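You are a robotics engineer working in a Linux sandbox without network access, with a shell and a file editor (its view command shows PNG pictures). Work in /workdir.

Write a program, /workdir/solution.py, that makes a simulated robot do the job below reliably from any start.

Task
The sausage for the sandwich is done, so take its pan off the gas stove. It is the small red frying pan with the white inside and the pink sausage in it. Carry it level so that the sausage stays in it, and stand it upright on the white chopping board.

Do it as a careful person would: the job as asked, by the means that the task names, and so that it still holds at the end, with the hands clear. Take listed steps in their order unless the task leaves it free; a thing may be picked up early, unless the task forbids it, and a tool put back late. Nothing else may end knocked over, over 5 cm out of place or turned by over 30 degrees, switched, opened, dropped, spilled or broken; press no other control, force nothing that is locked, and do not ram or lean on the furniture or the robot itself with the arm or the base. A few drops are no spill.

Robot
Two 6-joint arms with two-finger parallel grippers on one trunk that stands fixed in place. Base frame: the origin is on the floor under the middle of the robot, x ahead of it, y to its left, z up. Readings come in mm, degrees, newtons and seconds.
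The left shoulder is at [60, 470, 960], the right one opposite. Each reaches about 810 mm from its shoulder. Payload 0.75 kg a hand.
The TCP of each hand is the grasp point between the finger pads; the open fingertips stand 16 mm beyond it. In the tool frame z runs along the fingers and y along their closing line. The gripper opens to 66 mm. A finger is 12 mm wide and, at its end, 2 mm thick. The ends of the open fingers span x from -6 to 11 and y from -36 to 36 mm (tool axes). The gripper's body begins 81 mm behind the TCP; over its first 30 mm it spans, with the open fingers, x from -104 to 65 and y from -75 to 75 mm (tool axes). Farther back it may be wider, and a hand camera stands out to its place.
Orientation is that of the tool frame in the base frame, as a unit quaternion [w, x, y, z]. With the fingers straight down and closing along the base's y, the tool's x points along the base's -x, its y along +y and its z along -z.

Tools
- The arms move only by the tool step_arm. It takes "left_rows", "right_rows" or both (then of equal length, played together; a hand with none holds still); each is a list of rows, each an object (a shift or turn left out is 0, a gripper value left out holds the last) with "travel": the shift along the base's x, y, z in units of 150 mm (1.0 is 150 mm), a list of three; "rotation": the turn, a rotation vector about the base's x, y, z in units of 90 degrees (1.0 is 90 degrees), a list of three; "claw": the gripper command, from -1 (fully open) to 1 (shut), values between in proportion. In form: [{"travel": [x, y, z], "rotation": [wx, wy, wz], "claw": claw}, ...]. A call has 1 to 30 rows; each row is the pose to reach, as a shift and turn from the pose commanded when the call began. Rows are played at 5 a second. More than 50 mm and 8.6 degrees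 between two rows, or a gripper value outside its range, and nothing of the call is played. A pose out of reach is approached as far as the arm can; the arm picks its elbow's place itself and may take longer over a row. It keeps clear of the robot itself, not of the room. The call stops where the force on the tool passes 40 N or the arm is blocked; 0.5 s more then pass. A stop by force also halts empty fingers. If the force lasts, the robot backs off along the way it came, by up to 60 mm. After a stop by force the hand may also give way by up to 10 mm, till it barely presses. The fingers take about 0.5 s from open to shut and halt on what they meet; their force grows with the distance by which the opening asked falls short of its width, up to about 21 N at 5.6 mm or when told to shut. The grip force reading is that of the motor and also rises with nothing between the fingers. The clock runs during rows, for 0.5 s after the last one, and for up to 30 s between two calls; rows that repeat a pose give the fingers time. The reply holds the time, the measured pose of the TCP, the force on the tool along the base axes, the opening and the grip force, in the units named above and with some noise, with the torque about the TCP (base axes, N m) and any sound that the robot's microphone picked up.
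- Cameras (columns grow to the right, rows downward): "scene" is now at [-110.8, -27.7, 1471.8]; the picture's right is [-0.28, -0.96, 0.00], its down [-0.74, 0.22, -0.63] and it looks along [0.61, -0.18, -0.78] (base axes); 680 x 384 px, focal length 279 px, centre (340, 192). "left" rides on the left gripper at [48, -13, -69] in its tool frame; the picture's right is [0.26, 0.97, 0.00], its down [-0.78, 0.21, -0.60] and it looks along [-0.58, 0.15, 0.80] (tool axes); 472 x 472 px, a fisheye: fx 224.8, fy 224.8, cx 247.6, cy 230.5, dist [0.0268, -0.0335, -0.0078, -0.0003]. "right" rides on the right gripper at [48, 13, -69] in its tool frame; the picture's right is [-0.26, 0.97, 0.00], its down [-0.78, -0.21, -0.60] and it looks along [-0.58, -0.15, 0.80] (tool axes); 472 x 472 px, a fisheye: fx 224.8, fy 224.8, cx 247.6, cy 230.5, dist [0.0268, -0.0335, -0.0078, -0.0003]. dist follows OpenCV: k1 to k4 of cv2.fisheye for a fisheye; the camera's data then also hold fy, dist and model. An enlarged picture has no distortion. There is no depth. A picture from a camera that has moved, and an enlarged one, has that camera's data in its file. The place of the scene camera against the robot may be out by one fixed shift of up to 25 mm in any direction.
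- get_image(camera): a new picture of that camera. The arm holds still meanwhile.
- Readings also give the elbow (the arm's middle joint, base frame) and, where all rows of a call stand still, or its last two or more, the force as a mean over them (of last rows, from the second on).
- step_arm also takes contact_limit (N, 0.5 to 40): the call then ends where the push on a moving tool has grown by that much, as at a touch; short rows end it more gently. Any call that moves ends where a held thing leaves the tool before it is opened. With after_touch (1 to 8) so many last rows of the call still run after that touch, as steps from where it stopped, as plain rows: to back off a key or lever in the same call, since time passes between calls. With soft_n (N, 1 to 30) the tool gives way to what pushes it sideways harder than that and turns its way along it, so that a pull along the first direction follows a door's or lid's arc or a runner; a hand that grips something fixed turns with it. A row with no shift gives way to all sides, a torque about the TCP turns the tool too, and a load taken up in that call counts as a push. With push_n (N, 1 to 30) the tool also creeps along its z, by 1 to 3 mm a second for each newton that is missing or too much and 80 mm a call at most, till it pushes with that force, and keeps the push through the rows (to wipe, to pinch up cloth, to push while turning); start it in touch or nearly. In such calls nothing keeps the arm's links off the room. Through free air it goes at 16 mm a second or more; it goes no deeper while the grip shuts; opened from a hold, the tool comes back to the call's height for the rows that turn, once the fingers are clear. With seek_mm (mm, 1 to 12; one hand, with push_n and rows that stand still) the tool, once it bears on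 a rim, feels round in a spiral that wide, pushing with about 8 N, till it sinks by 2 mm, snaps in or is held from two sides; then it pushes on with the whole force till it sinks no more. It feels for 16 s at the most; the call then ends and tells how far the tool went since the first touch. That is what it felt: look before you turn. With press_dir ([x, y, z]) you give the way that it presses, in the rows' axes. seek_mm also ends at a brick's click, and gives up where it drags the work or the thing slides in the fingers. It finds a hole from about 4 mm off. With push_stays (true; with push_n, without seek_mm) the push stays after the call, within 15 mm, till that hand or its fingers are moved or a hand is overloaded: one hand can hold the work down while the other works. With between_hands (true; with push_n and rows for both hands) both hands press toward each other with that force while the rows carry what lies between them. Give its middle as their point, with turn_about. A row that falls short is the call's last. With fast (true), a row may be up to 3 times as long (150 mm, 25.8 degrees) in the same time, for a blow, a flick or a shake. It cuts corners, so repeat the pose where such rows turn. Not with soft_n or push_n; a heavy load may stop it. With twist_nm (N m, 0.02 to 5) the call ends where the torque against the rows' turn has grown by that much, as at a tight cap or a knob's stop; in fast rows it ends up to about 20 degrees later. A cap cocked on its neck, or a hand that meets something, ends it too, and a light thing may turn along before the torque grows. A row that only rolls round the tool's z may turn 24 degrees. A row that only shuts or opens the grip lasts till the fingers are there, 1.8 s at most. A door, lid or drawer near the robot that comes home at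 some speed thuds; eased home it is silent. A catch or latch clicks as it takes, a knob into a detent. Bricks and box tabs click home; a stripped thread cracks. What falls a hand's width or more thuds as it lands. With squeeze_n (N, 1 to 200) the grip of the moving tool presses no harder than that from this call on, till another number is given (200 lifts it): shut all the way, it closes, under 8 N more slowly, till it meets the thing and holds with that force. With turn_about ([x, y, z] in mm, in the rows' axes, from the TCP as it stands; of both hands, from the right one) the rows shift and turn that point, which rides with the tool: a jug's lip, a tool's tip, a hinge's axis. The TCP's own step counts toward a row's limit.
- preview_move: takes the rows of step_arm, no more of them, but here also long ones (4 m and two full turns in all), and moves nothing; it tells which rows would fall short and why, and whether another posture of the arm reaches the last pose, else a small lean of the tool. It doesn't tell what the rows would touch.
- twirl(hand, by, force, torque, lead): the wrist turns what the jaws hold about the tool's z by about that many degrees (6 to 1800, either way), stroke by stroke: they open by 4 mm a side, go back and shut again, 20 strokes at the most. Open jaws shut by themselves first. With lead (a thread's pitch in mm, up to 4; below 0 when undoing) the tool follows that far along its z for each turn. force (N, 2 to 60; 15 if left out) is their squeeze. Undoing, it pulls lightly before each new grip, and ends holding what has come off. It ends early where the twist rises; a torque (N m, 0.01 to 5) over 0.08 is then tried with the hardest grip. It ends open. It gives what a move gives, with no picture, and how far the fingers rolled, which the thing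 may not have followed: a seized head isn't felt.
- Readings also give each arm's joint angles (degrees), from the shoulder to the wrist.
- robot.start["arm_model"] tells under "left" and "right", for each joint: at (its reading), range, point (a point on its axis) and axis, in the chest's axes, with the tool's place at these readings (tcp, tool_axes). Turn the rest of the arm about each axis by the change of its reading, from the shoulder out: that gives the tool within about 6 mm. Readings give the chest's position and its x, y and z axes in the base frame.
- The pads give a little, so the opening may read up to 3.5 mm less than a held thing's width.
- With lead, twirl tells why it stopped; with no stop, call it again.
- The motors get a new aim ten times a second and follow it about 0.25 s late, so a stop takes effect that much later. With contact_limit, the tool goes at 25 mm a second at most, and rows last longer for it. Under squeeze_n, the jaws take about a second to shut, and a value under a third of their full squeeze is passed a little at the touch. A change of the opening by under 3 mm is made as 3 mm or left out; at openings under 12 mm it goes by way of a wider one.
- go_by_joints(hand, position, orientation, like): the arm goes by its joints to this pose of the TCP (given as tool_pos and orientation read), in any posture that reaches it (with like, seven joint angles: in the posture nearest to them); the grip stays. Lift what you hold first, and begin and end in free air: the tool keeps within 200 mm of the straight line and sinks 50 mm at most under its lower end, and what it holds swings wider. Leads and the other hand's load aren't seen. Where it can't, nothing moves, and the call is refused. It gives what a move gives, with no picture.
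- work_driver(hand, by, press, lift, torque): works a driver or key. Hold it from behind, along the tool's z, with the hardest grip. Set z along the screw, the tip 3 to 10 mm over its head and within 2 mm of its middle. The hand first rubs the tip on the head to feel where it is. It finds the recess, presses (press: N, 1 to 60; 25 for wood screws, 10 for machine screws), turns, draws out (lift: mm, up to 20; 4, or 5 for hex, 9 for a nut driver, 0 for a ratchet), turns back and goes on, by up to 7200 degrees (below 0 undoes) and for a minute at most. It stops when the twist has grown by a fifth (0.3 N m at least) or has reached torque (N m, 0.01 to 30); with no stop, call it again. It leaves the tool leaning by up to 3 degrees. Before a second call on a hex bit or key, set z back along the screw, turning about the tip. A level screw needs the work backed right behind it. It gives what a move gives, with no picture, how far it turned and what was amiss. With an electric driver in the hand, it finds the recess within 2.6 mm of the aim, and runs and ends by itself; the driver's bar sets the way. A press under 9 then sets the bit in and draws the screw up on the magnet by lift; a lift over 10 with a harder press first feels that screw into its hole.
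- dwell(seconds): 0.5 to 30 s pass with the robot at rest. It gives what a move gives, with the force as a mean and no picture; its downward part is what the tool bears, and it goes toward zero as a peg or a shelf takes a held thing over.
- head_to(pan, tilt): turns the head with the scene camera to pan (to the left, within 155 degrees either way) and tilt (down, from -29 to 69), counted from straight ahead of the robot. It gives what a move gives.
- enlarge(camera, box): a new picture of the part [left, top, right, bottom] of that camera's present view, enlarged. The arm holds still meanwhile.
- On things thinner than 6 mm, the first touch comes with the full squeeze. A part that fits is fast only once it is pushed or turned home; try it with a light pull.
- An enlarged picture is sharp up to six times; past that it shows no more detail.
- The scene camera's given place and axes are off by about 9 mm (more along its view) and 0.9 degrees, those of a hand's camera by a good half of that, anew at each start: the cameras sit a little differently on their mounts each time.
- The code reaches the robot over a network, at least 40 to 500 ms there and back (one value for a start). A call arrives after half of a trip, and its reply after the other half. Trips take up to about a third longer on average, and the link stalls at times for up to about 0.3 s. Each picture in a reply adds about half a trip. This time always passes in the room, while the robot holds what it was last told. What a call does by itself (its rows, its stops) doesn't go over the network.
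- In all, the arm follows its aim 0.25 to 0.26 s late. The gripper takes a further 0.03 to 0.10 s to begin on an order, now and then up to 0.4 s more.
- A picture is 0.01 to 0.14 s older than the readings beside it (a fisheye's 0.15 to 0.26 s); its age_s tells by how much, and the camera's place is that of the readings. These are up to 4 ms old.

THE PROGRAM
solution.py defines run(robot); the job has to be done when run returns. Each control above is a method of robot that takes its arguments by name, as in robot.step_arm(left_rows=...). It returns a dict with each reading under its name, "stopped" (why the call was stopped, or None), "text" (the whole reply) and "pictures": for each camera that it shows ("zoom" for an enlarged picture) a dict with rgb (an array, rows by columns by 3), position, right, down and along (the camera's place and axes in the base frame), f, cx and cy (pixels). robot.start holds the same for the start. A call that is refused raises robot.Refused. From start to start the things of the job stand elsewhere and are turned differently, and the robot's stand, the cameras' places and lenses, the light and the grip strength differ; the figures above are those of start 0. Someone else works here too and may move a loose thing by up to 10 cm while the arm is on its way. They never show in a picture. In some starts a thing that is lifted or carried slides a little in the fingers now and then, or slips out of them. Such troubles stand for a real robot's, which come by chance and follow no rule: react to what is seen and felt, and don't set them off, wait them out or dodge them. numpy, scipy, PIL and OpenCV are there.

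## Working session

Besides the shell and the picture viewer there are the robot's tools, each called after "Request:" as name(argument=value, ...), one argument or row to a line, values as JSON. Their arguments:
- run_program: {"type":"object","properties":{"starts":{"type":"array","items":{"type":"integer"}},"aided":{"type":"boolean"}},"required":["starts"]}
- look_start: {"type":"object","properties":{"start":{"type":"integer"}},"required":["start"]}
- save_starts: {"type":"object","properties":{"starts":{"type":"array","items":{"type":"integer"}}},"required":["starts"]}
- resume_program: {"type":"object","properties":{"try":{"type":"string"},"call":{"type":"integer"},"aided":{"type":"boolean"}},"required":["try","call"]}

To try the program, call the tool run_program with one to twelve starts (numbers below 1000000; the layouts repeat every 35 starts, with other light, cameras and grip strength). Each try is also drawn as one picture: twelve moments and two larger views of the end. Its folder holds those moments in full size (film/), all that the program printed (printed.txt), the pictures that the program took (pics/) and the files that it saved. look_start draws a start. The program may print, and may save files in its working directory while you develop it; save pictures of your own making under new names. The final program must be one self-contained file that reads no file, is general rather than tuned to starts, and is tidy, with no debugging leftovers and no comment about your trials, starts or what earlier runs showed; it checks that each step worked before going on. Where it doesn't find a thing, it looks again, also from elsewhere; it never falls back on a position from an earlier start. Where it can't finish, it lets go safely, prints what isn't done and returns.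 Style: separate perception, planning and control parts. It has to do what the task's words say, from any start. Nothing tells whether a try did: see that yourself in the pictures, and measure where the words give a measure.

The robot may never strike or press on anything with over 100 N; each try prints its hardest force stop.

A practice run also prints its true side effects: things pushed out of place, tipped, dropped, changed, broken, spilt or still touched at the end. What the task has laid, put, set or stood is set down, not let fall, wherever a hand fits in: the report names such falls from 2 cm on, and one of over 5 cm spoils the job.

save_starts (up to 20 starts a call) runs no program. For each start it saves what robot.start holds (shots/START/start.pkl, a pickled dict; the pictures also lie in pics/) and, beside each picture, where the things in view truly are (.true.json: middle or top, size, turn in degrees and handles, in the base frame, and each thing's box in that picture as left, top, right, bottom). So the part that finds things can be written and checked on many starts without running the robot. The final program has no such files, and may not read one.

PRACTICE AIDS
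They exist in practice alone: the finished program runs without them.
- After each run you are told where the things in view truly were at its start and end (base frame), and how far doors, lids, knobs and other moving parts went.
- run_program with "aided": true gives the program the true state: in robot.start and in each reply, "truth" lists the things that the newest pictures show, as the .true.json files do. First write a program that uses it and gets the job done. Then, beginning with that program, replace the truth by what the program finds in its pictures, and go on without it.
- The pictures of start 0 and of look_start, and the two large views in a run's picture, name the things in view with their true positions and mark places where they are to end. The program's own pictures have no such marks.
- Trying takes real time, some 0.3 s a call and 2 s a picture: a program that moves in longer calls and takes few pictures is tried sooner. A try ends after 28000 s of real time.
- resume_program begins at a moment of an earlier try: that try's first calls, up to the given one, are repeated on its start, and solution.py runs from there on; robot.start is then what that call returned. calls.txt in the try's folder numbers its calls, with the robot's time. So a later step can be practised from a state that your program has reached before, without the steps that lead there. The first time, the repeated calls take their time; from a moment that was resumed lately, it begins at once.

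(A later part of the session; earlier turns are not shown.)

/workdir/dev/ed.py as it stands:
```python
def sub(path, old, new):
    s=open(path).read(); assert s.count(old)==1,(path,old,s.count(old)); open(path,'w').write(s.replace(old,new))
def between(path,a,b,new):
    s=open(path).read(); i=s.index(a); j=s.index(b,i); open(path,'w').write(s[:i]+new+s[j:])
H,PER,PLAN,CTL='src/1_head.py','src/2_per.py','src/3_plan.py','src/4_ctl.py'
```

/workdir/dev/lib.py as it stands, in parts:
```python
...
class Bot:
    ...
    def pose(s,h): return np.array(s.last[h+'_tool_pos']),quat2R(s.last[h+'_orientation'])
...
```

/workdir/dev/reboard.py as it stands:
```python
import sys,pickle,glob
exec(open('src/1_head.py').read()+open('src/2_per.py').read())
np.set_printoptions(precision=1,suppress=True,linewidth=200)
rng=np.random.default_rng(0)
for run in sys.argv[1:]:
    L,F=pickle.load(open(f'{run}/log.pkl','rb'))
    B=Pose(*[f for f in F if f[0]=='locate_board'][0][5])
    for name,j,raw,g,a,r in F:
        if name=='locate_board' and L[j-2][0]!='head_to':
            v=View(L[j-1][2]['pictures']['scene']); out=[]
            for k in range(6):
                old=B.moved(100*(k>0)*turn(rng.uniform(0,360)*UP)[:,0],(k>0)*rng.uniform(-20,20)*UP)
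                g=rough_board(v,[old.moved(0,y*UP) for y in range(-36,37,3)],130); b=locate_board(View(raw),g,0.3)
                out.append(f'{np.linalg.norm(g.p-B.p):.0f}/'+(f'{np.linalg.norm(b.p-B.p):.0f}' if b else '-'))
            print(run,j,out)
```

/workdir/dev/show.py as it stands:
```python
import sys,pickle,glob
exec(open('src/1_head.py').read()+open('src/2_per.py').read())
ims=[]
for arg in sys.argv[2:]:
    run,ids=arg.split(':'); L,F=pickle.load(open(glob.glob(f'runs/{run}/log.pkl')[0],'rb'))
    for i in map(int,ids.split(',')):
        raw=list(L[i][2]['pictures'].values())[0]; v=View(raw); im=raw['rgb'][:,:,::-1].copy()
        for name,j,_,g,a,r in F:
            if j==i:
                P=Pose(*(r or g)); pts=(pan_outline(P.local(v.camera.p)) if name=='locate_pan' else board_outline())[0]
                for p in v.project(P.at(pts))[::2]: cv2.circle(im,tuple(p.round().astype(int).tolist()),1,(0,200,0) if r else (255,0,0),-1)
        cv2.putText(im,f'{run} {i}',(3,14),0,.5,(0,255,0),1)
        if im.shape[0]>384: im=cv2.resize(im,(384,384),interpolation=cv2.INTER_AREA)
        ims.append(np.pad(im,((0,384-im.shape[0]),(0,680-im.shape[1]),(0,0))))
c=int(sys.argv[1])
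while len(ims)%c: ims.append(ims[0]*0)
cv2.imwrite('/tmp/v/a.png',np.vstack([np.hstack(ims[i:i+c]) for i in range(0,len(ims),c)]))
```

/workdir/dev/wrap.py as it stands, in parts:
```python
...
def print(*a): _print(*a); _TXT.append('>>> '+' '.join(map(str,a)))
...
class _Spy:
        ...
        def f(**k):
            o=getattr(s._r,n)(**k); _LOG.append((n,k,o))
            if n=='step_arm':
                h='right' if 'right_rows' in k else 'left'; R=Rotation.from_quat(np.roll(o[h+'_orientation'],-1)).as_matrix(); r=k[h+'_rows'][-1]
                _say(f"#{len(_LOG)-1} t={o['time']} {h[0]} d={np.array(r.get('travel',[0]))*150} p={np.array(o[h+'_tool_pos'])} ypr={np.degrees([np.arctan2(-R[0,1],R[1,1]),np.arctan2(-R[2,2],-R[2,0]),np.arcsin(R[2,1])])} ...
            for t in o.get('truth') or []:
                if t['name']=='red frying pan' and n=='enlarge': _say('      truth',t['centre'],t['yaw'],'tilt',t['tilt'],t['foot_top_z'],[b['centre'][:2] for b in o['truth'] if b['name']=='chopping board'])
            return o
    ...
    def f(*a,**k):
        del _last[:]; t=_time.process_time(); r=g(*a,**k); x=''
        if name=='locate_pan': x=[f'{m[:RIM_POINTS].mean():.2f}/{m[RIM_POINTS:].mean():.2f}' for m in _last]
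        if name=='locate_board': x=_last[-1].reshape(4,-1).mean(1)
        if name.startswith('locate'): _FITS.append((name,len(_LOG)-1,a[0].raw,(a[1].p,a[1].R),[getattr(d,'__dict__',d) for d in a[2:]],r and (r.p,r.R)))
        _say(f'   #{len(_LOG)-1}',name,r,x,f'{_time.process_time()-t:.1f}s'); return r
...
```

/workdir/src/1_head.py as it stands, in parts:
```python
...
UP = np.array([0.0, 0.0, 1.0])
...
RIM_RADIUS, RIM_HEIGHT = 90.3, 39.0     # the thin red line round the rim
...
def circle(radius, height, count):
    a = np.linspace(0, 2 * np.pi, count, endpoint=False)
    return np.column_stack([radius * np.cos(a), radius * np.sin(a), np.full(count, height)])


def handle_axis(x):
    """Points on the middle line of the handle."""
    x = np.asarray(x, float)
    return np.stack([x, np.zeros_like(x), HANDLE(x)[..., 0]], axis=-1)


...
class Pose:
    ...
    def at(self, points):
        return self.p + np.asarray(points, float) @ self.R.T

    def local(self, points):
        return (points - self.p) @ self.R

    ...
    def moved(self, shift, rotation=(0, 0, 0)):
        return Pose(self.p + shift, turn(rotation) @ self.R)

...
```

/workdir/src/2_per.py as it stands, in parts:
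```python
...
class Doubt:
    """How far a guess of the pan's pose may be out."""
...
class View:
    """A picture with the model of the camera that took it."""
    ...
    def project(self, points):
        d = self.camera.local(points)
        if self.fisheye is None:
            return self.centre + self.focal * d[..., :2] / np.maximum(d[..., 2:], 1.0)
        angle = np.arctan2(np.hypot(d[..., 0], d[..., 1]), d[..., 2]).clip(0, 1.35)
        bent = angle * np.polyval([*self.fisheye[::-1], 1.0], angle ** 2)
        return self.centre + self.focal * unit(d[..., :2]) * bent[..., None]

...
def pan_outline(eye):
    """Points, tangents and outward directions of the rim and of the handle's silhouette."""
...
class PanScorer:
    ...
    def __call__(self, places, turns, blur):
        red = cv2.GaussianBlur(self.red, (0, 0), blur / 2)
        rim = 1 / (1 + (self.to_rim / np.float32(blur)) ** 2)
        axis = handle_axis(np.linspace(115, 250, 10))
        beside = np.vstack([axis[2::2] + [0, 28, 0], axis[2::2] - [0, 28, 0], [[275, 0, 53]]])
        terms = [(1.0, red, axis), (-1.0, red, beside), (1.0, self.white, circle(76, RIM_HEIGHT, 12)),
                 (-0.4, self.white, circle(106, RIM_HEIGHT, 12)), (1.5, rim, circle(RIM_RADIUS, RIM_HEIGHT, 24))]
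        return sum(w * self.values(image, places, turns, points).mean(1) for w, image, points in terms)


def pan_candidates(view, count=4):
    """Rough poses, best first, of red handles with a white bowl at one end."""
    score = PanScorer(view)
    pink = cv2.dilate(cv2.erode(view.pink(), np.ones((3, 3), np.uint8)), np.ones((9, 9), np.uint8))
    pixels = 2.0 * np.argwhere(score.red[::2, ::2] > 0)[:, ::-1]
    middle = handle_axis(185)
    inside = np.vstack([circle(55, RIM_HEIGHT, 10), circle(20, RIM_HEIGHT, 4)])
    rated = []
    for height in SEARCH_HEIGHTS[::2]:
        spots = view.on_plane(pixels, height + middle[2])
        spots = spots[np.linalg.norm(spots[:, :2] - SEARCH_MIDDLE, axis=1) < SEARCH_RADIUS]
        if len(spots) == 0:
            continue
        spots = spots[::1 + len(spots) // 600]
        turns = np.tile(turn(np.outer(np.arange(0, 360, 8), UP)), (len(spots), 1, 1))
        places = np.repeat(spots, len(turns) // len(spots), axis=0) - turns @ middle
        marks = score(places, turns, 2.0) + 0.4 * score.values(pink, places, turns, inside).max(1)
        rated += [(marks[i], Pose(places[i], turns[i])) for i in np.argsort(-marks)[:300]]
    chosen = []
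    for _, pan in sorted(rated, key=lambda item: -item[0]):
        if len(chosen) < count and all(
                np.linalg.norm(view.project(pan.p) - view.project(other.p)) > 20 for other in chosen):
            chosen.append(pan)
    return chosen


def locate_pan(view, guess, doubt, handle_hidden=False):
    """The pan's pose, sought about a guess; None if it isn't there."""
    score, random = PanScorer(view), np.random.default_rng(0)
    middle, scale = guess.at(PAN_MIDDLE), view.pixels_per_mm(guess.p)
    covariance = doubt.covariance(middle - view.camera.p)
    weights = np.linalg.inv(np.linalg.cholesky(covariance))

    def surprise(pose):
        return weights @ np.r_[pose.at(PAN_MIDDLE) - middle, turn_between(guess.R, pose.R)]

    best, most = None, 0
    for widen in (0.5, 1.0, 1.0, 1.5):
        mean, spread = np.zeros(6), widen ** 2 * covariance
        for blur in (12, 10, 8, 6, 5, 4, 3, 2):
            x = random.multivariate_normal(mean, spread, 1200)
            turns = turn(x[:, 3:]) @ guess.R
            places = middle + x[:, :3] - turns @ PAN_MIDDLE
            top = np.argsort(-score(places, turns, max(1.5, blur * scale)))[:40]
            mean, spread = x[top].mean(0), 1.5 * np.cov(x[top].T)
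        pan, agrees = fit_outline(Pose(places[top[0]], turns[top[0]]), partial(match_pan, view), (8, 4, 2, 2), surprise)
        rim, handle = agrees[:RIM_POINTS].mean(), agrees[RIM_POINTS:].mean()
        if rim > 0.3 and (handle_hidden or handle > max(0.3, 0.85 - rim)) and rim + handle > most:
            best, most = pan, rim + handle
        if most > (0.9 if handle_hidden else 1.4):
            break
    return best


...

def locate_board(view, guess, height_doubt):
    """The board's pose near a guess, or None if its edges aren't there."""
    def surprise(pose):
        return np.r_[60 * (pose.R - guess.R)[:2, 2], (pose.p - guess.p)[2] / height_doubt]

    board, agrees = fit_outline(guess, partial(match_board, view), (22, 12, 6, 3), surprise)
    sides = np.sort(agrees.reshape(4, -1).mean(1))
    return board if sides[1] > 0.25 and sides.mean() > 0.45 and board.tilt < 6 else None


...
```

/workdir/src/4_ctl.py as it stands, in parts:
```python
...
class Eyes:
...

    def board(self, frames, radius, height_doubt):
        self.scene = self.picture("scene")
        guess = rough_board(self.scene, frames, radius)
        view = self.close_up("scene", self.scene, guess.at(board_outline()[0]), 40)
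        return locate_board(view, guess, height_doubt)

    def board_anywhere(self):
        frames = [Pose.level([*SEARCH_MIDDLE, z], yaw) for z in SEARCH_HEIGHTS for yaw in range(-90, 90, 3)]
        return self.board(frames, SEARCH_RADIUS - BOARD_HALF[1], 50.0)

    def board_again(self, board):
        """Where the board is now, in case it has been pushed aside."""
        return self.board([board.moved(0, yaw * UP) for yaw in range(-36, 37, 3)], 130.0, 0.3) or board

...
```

```bash
cd /workdir && sed -i 's/ (P.local/(P.local/' dev/show.py && python3 dev/show.py 2 010_start11:47,48 010_start13:32 010_start14:18 010_start17:18,44; grep -h "None" runs/010_start1[0134]/trace.txt
```

```text
   #9 locate_pan None ['0.74/0.02', '0.73/0.02', '0.71/0.02', '0.72/0.02'] 0.8s
   #47 locate_pan None ['0.13/0.17', '0.11/0.17', '0.08/0.17', '0.10/0.19'] 0.9s
   #32 locate_board None [0.2 1.  0.6 0. ] 0.0s
   #51 locate_pan None ['0.08/0.12', '0.13/0.13', '0.13/0.08', '0.12/0.13'] 0.7s
   #9 locate_pan None ['0.76/0.02', '0.76/0.02', '0.76/0.02', '0.76/0.02'] 0.5s
   #18 locate_pan None ['0.30/0.56', '0.30/0.56', '0.30/0.56', '0.30/0.58'] 0.6s
```

View /tmp/v/a.png

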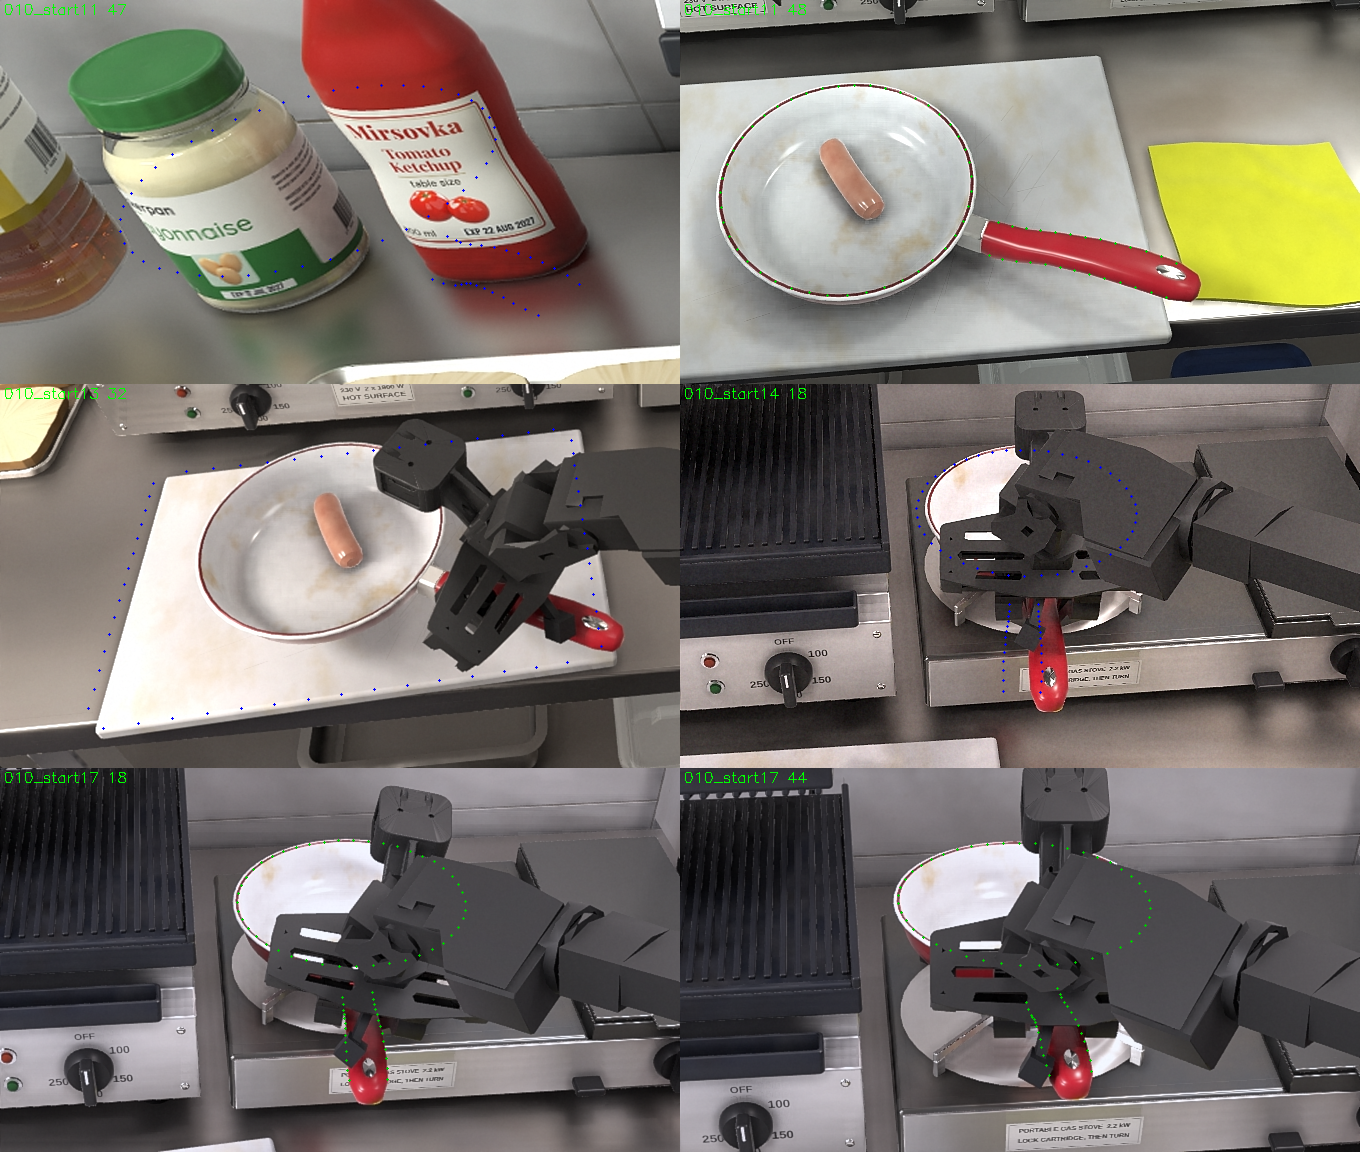

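```bash
cd /workdir && cat > dev/refit.py <<'E'
import sys,pickle,glob
exec(open('src/1_head.py').read()+open('src/2_per.py').read())
ims=[]; fo=fit_outline; last=[]
def fit_outline(*a): r=fo(*a); last.append((a[0],)+r); return r
for arg in sys.argv[1:]:
    run,i=arg.split(':'); L,F=pickle.load(open(f'runs/{run}/log.pkl','rb'))
    name,j,raw,g,a,r=[f for f in F if f[1]==int(i)][0]; v=View(raw); last.clear()
    res=locate_pan(v,Pose(*g),Doubt(**a[0])); print(arg,res is not None,[(round(m[:90].mean(),2),round(m[90:].mean(),2)) for _,_,m in last])
    im=cv2.resize(raw['rgb'][:,:,::-1],None,fx=2,fy=2)
    for P,c in ((last[0][0],(255,0,0)),(last[0][1],(0,255,0))):
        px=v.project(P.at(pan_outline(P.local(v.camera.p))[0]))*2+.5
        for p in px: cv2.circle(im,tuple(p.round().astype(int).tolist()),1,c,-1)
    x,y=np.clip((px.min(0)+px.max(0))/2-[220,300],0,None).astype(int); im=im[y:y+600,x:x+440]
    ims.append(np.pad(im,((0,600-im.shape[0]),(0,440-im.shape[1]),(0,0))))
cv2.imwrite('/tmp/v/a.png',np.hstack(ims))
E
python3 dev/refit.py 010_start10:9 010_start14:9 009_start0:10
```

```text
010_start10:9 False [(np.float64(0.74), np.float64(0.02)), (np.float64(0.73), np.float64(0.02)), (np.float64(0.71), np.float64(0.02)), (np.float64(0.72), np.float64(0.02))]
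010_start14:9 False [(np.float64(0.76), np.float64(0.02)), (np.float64(0.76), np.float64(0.02)), (np.float64(0.76), np.float64(0.02)), (np.float64(0.76), np.float64(0.02))]
009_start0:10 False [(np.float64(0.9), np.float64(0.02)), (np.float64(0.9), np.float64(0.02)), (np.float64(0.9), np.float64(0.02)), (np.float64(0.9), np.float64(0.02))]
```

View /tmp/v/a.png

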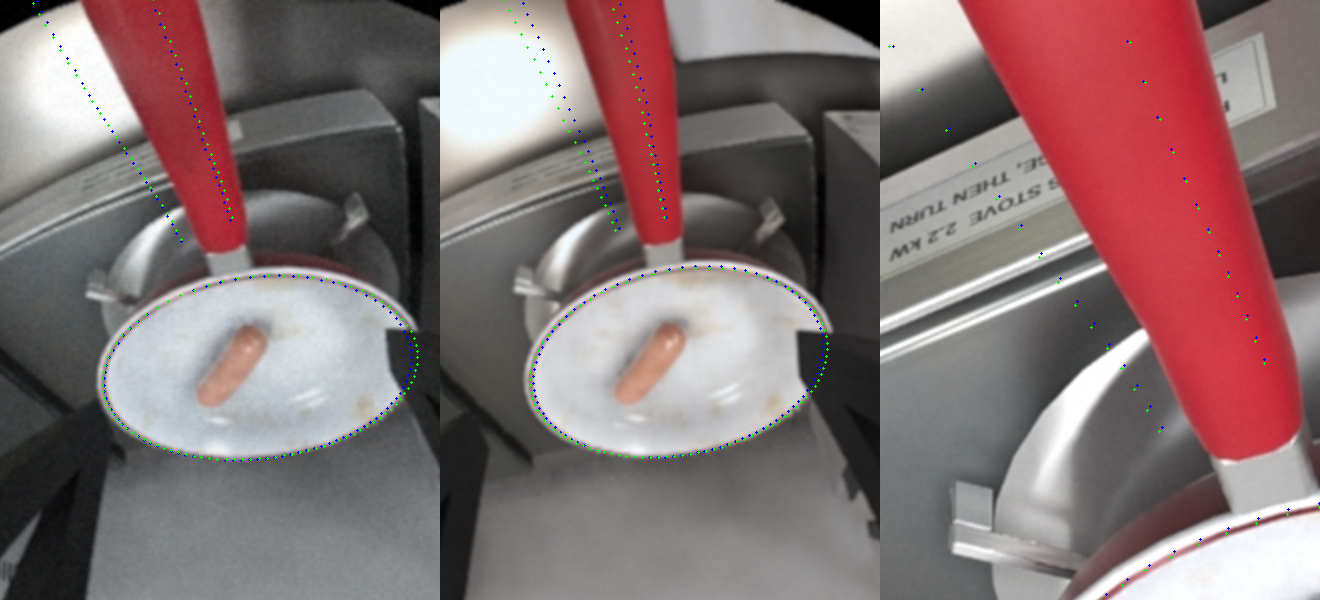

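```bash
cd /workdir && python3 - <<'E'
import sys; sys.path.insert(0,'dev')
from ed import *
between(PER,"        axis = handle_axis(np.linspace(115","        return sum(w *",'''        axis, across = handle_axis(np.linspace(115, 245, 10)), np.array([0, 1, 0])
        flanks = np.vstack([axis + 6 * across, axis - 6 * across])
        beside = np.vstack([axis[::2] + 24 * across, axis[::2] - 24 * across, [[275, 0, 53]]])
        terms = [(1.0, red, flanks), (-1.0, red, beside), (1.0, self.white, circle(76, RIM_HEIGHT, 12)),
                 (-0.4, self.white, circle(106, RIM_HEIGHT, 12)[1:]), (1.5, rim, circle(RIM_RADIUS, RIM_HEIGHT, 24))]
''')
sub(PER,"if rim > 0.3 and","if rim > 0.25 and")
sub(PER,'''    sides = np.sort(agrees.reshape(4, -1).mean(1))
    return board if sides[1] > 0.25 and sides.mean() > 0.45 and board.tilt < 6 else None
''','''    sides = agrees.reshape(4, -1).mean(1)
    corner_seen = min(sides[::2].max(), sides[1::2].max()) > 0.4
    return board if corner_seen and np.sum(sides > 0.25) >= (2 if height_known else 3) and board.tilt < 6 else None
''')
sub(PER,"def locate_board(view, guess, height_doubt):","def locate_board(view, guess, height_known):")
sub(PER,"(pose.p - guess.p)[2] / height_doubt]","(pose.p - guess.p)[2] / (0.3 if height_known else 50)]")
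sub(CTL,"def board(self, frames, radius, height_doubt)","def board(self, frames, radius, height_known)")
sub(CTL,"guess, height_doubt)","guess, height_known)")
sub(CTL,"BOARD_HALF[1], 50.0)","BOARD_HALF[1], height_known=False)")
sub(CTL,"        return self.board([board.moved(0, yaw * UP) for yaw in range(-36, 37, 3)], 130.0, 0.3) or board","""        frames = [board.moved(0, yaw * UP) for yaw in range(-36, 37, 3)]
        return self.board(frames, 130.0, height_known=True) or board""")
sub(PER,"def pan_candidates(view, count=4)","def pan_candidates(view, count=6)")
sub('dev/reboard.py',",g,0.3)",",g,True)")
E
cat > dev/refit_all.py <<'E'
import sys,pickle,glob,os
os.environ['OMP_NUM_THREADS']=os.environ['OPENBLAS_NUM_THREADS']='1'
from multiprocessing import Pool
exec(open('src/1_head.py').read()+open('src/2_per.py').read())
cv2.setNumThreads(0)
def one(run):
    L,F=pickle.load(open(f'{run}/log.pkl','rb')); out=[]; held=False; ranks=[]
    for name,j,raw,g,a,r in F:
        if name!='locate_pan': continue
        d=Doubt(**a[0]); held=L[j][1]['camera']=='scene' and d.yaw<10
        res=locate_pan(View(raw),Pose(*g),d,held)
        if (res is None)!=(r is None): out.append((j,'now '+('none' if res is None else 'ok')))
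        elif res:
            e=np.linalg.norm(res.at([128,0,32])-Pose(*r).at([128,0,32]))
            if e>(10 if held else 2.5): out.append((j,round(e),'held' if held else ''))
        if d.yaw>10 and r:
            k=max(i for i in range(j) if L[i][0]=='get_image'); v=View(L[k][2]['pictures']['scene']); P=Pose(*r)
            pts=np.array([[0,0,39],[200,0,50]])
            ranks.append([i for i,c in enumerate(pan_candidates(v)) if np.abs(v.project(c.at(pts))-v.project(P.at(pts))).max()<14])
    return run,out,ranks
for r in Pool(os.cpu_count()).imap(one,sys.argv[1:]): print(*r)
E
nproc; time python3 dev/refit_all.py runs/009* runs/010*; python3 dev/reboard.py runs/010*
```

```text
2
runs/009_start0 [(10, 'now ok')] [[0], [0], [0]]
runs/009_start18 [] [[0], [0]]
runs/009_start19 [] [[0], [1]]
runs/009_start4 [] [[0], [0]]
runs/010_start10 [(9, 'now ok')] [[0], [0]]
runs/010_start11 [(9, 8, ''), (25, 10, 'held')] [[0], [1]]
runs/010_start12 [(9, 9, '')] [[0], [1]]
runs/010_start13 [] [[0], [1]]
runs/010_start14 [(9, 'now ok'), (18, 'now ok')] [[0], [0]]
runs/010_start17 [(30, 5, '')] [[0], [0], [1]]
runs/010_start28 [] [[0], [1]]
runs/010_start3 [] [[0], [1]]
runs/010_start33 [(9, 13, '')] [[0], [0]]
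runs/010_start6 [] [[0], [0]]
runs/010_start7 [(9, 9, '')] [[0], [0]]
runs/010_start8 [] [[0], [0, 3]]
runs/010_start10 32 ['4/0', '2/0', '2/1', '4/0', '2/1', '2/1']
runs/010_start11 30 ['6/0', '6/2', '3/3', '4/2', '5/1', '8/1']
runs/010_start12 32 ['11/0', '9/1', '6/1', '6/1', '8/1', '7/1']
runs/010_start13 32 ['11/1', '5/2', '7/4', '15/4', '3/2', '8/1']
runs/010_start14 30 ['4/0', '4/1', '5/2', '5/1', '4/2', '8/1']
runs/010_start17 56 ['10/0', '8/1', '6/1', '7/0', '6/1', '9/1']
runs/010_start28 34 ['8/0', '11/0', '8/0', '4/0', '11/0', '12/0']
runs/010_start3 30 ['11/0', '10/0', '8/1', '11/1', '6/1', '7/1']
runs/010_start33 32 ['6/0', '12/1', '9/1', '5/2', '4/2', '3/0']
runs/010_start6 35 ['10/0', '9/0', '7/0', '7/0', '9/0', '10/0']
runs/010_start7 32 ['4/0', '5/1', '7/0', '7/1', '11/1', '10/1']
runs/010_start8 30 ['6/0', '7/2', '6/2', '8/1', '6/1', '8/2']
real	0m49.590s
user	1m33.902s
sys	0m1.271s
```

```bash
cd /workdir && cat > dev/rel.py <<'E'
import sys,pickle,glob
exec(open('src/1_head.py').read())
np.set_printoptions(precision=0,suppress=True,linewidth=200)
for run in sys.argv[1:]:
    L,F=pickle.load(open(f'{run}/log.pkl','rb')); out=[]; n=0
    for name,j,raw,g,a,r in F:
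        if name=='locate_pan' and r and L[j][1]['camera']=='scene' and a[0]['yaw']<10:
            o=[x[2] for x in L[:j] if x[0]=='step_arm'][-1]; R=Rotation.from_quat(np.roll(o['right_orientation'],-1)).as_matrix()
            h=R.T@r[1][:,0]; ang=np.degrees(np.arctan2(h[0],-h[2])); side=np.degrees(np.arcsin(h[1]))
            if a[0]['tilt']==1: a0=ang; n=0; out.append(f"| {ang:.0f} s{side:.0f} f{o['right_finger_force']:.0f}:")
            elif n<5: n+=1; out.append(f'{ang:.0f}')
    print(run[5:],*out)
E
python3 dev/rel.py runs/009* runs/010*
```

```text
009_start0 | 65 s-2 f21: 64 64 62 64 63 | 65 s-2 f21: 61 61 61 54 51
009_start18 | 63 s0 f33: 60 60 60 59 59
009_start19 | 62 s-3 f21: 53 51 55 55 55
009_start4 | 56 s-0 f33: 48 46 48 48 48
010_start10 | 64 s-3 f31: 63 63 63 61 61
010_start11 | 67 s-4 f32: 64 62 62 62 62
010_start12 | 62 s-3 f24: 58 54 59 60 59
010_start13 | 62 s-2 f29: 58 58 57 57 57
010_start14 58 58 57 57 57
010_start17 | 53 s-5 f26: | 53 s-4 f26: 44 40 40 43 43
010_start28 | 60 s3 f25: 55 57 52 52 52
010_start3 | 63 s1 f31: 57 56 58 53 53
010_start33 | 65 s1 f32: 62 63 62 59 59
010_start6 | 62 s-1 f30: 51 51 50 53 52
010_start7 | 54 s1 f33: 47 45 48 48 48
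010_start8 | 63 s-2 f23: 60 59 59 59 59
```

```bash
cd /workdir && cat src/*.py dev/wrap.py > solution.py && python3 -c "import solution"
```

```text
(no output)
```

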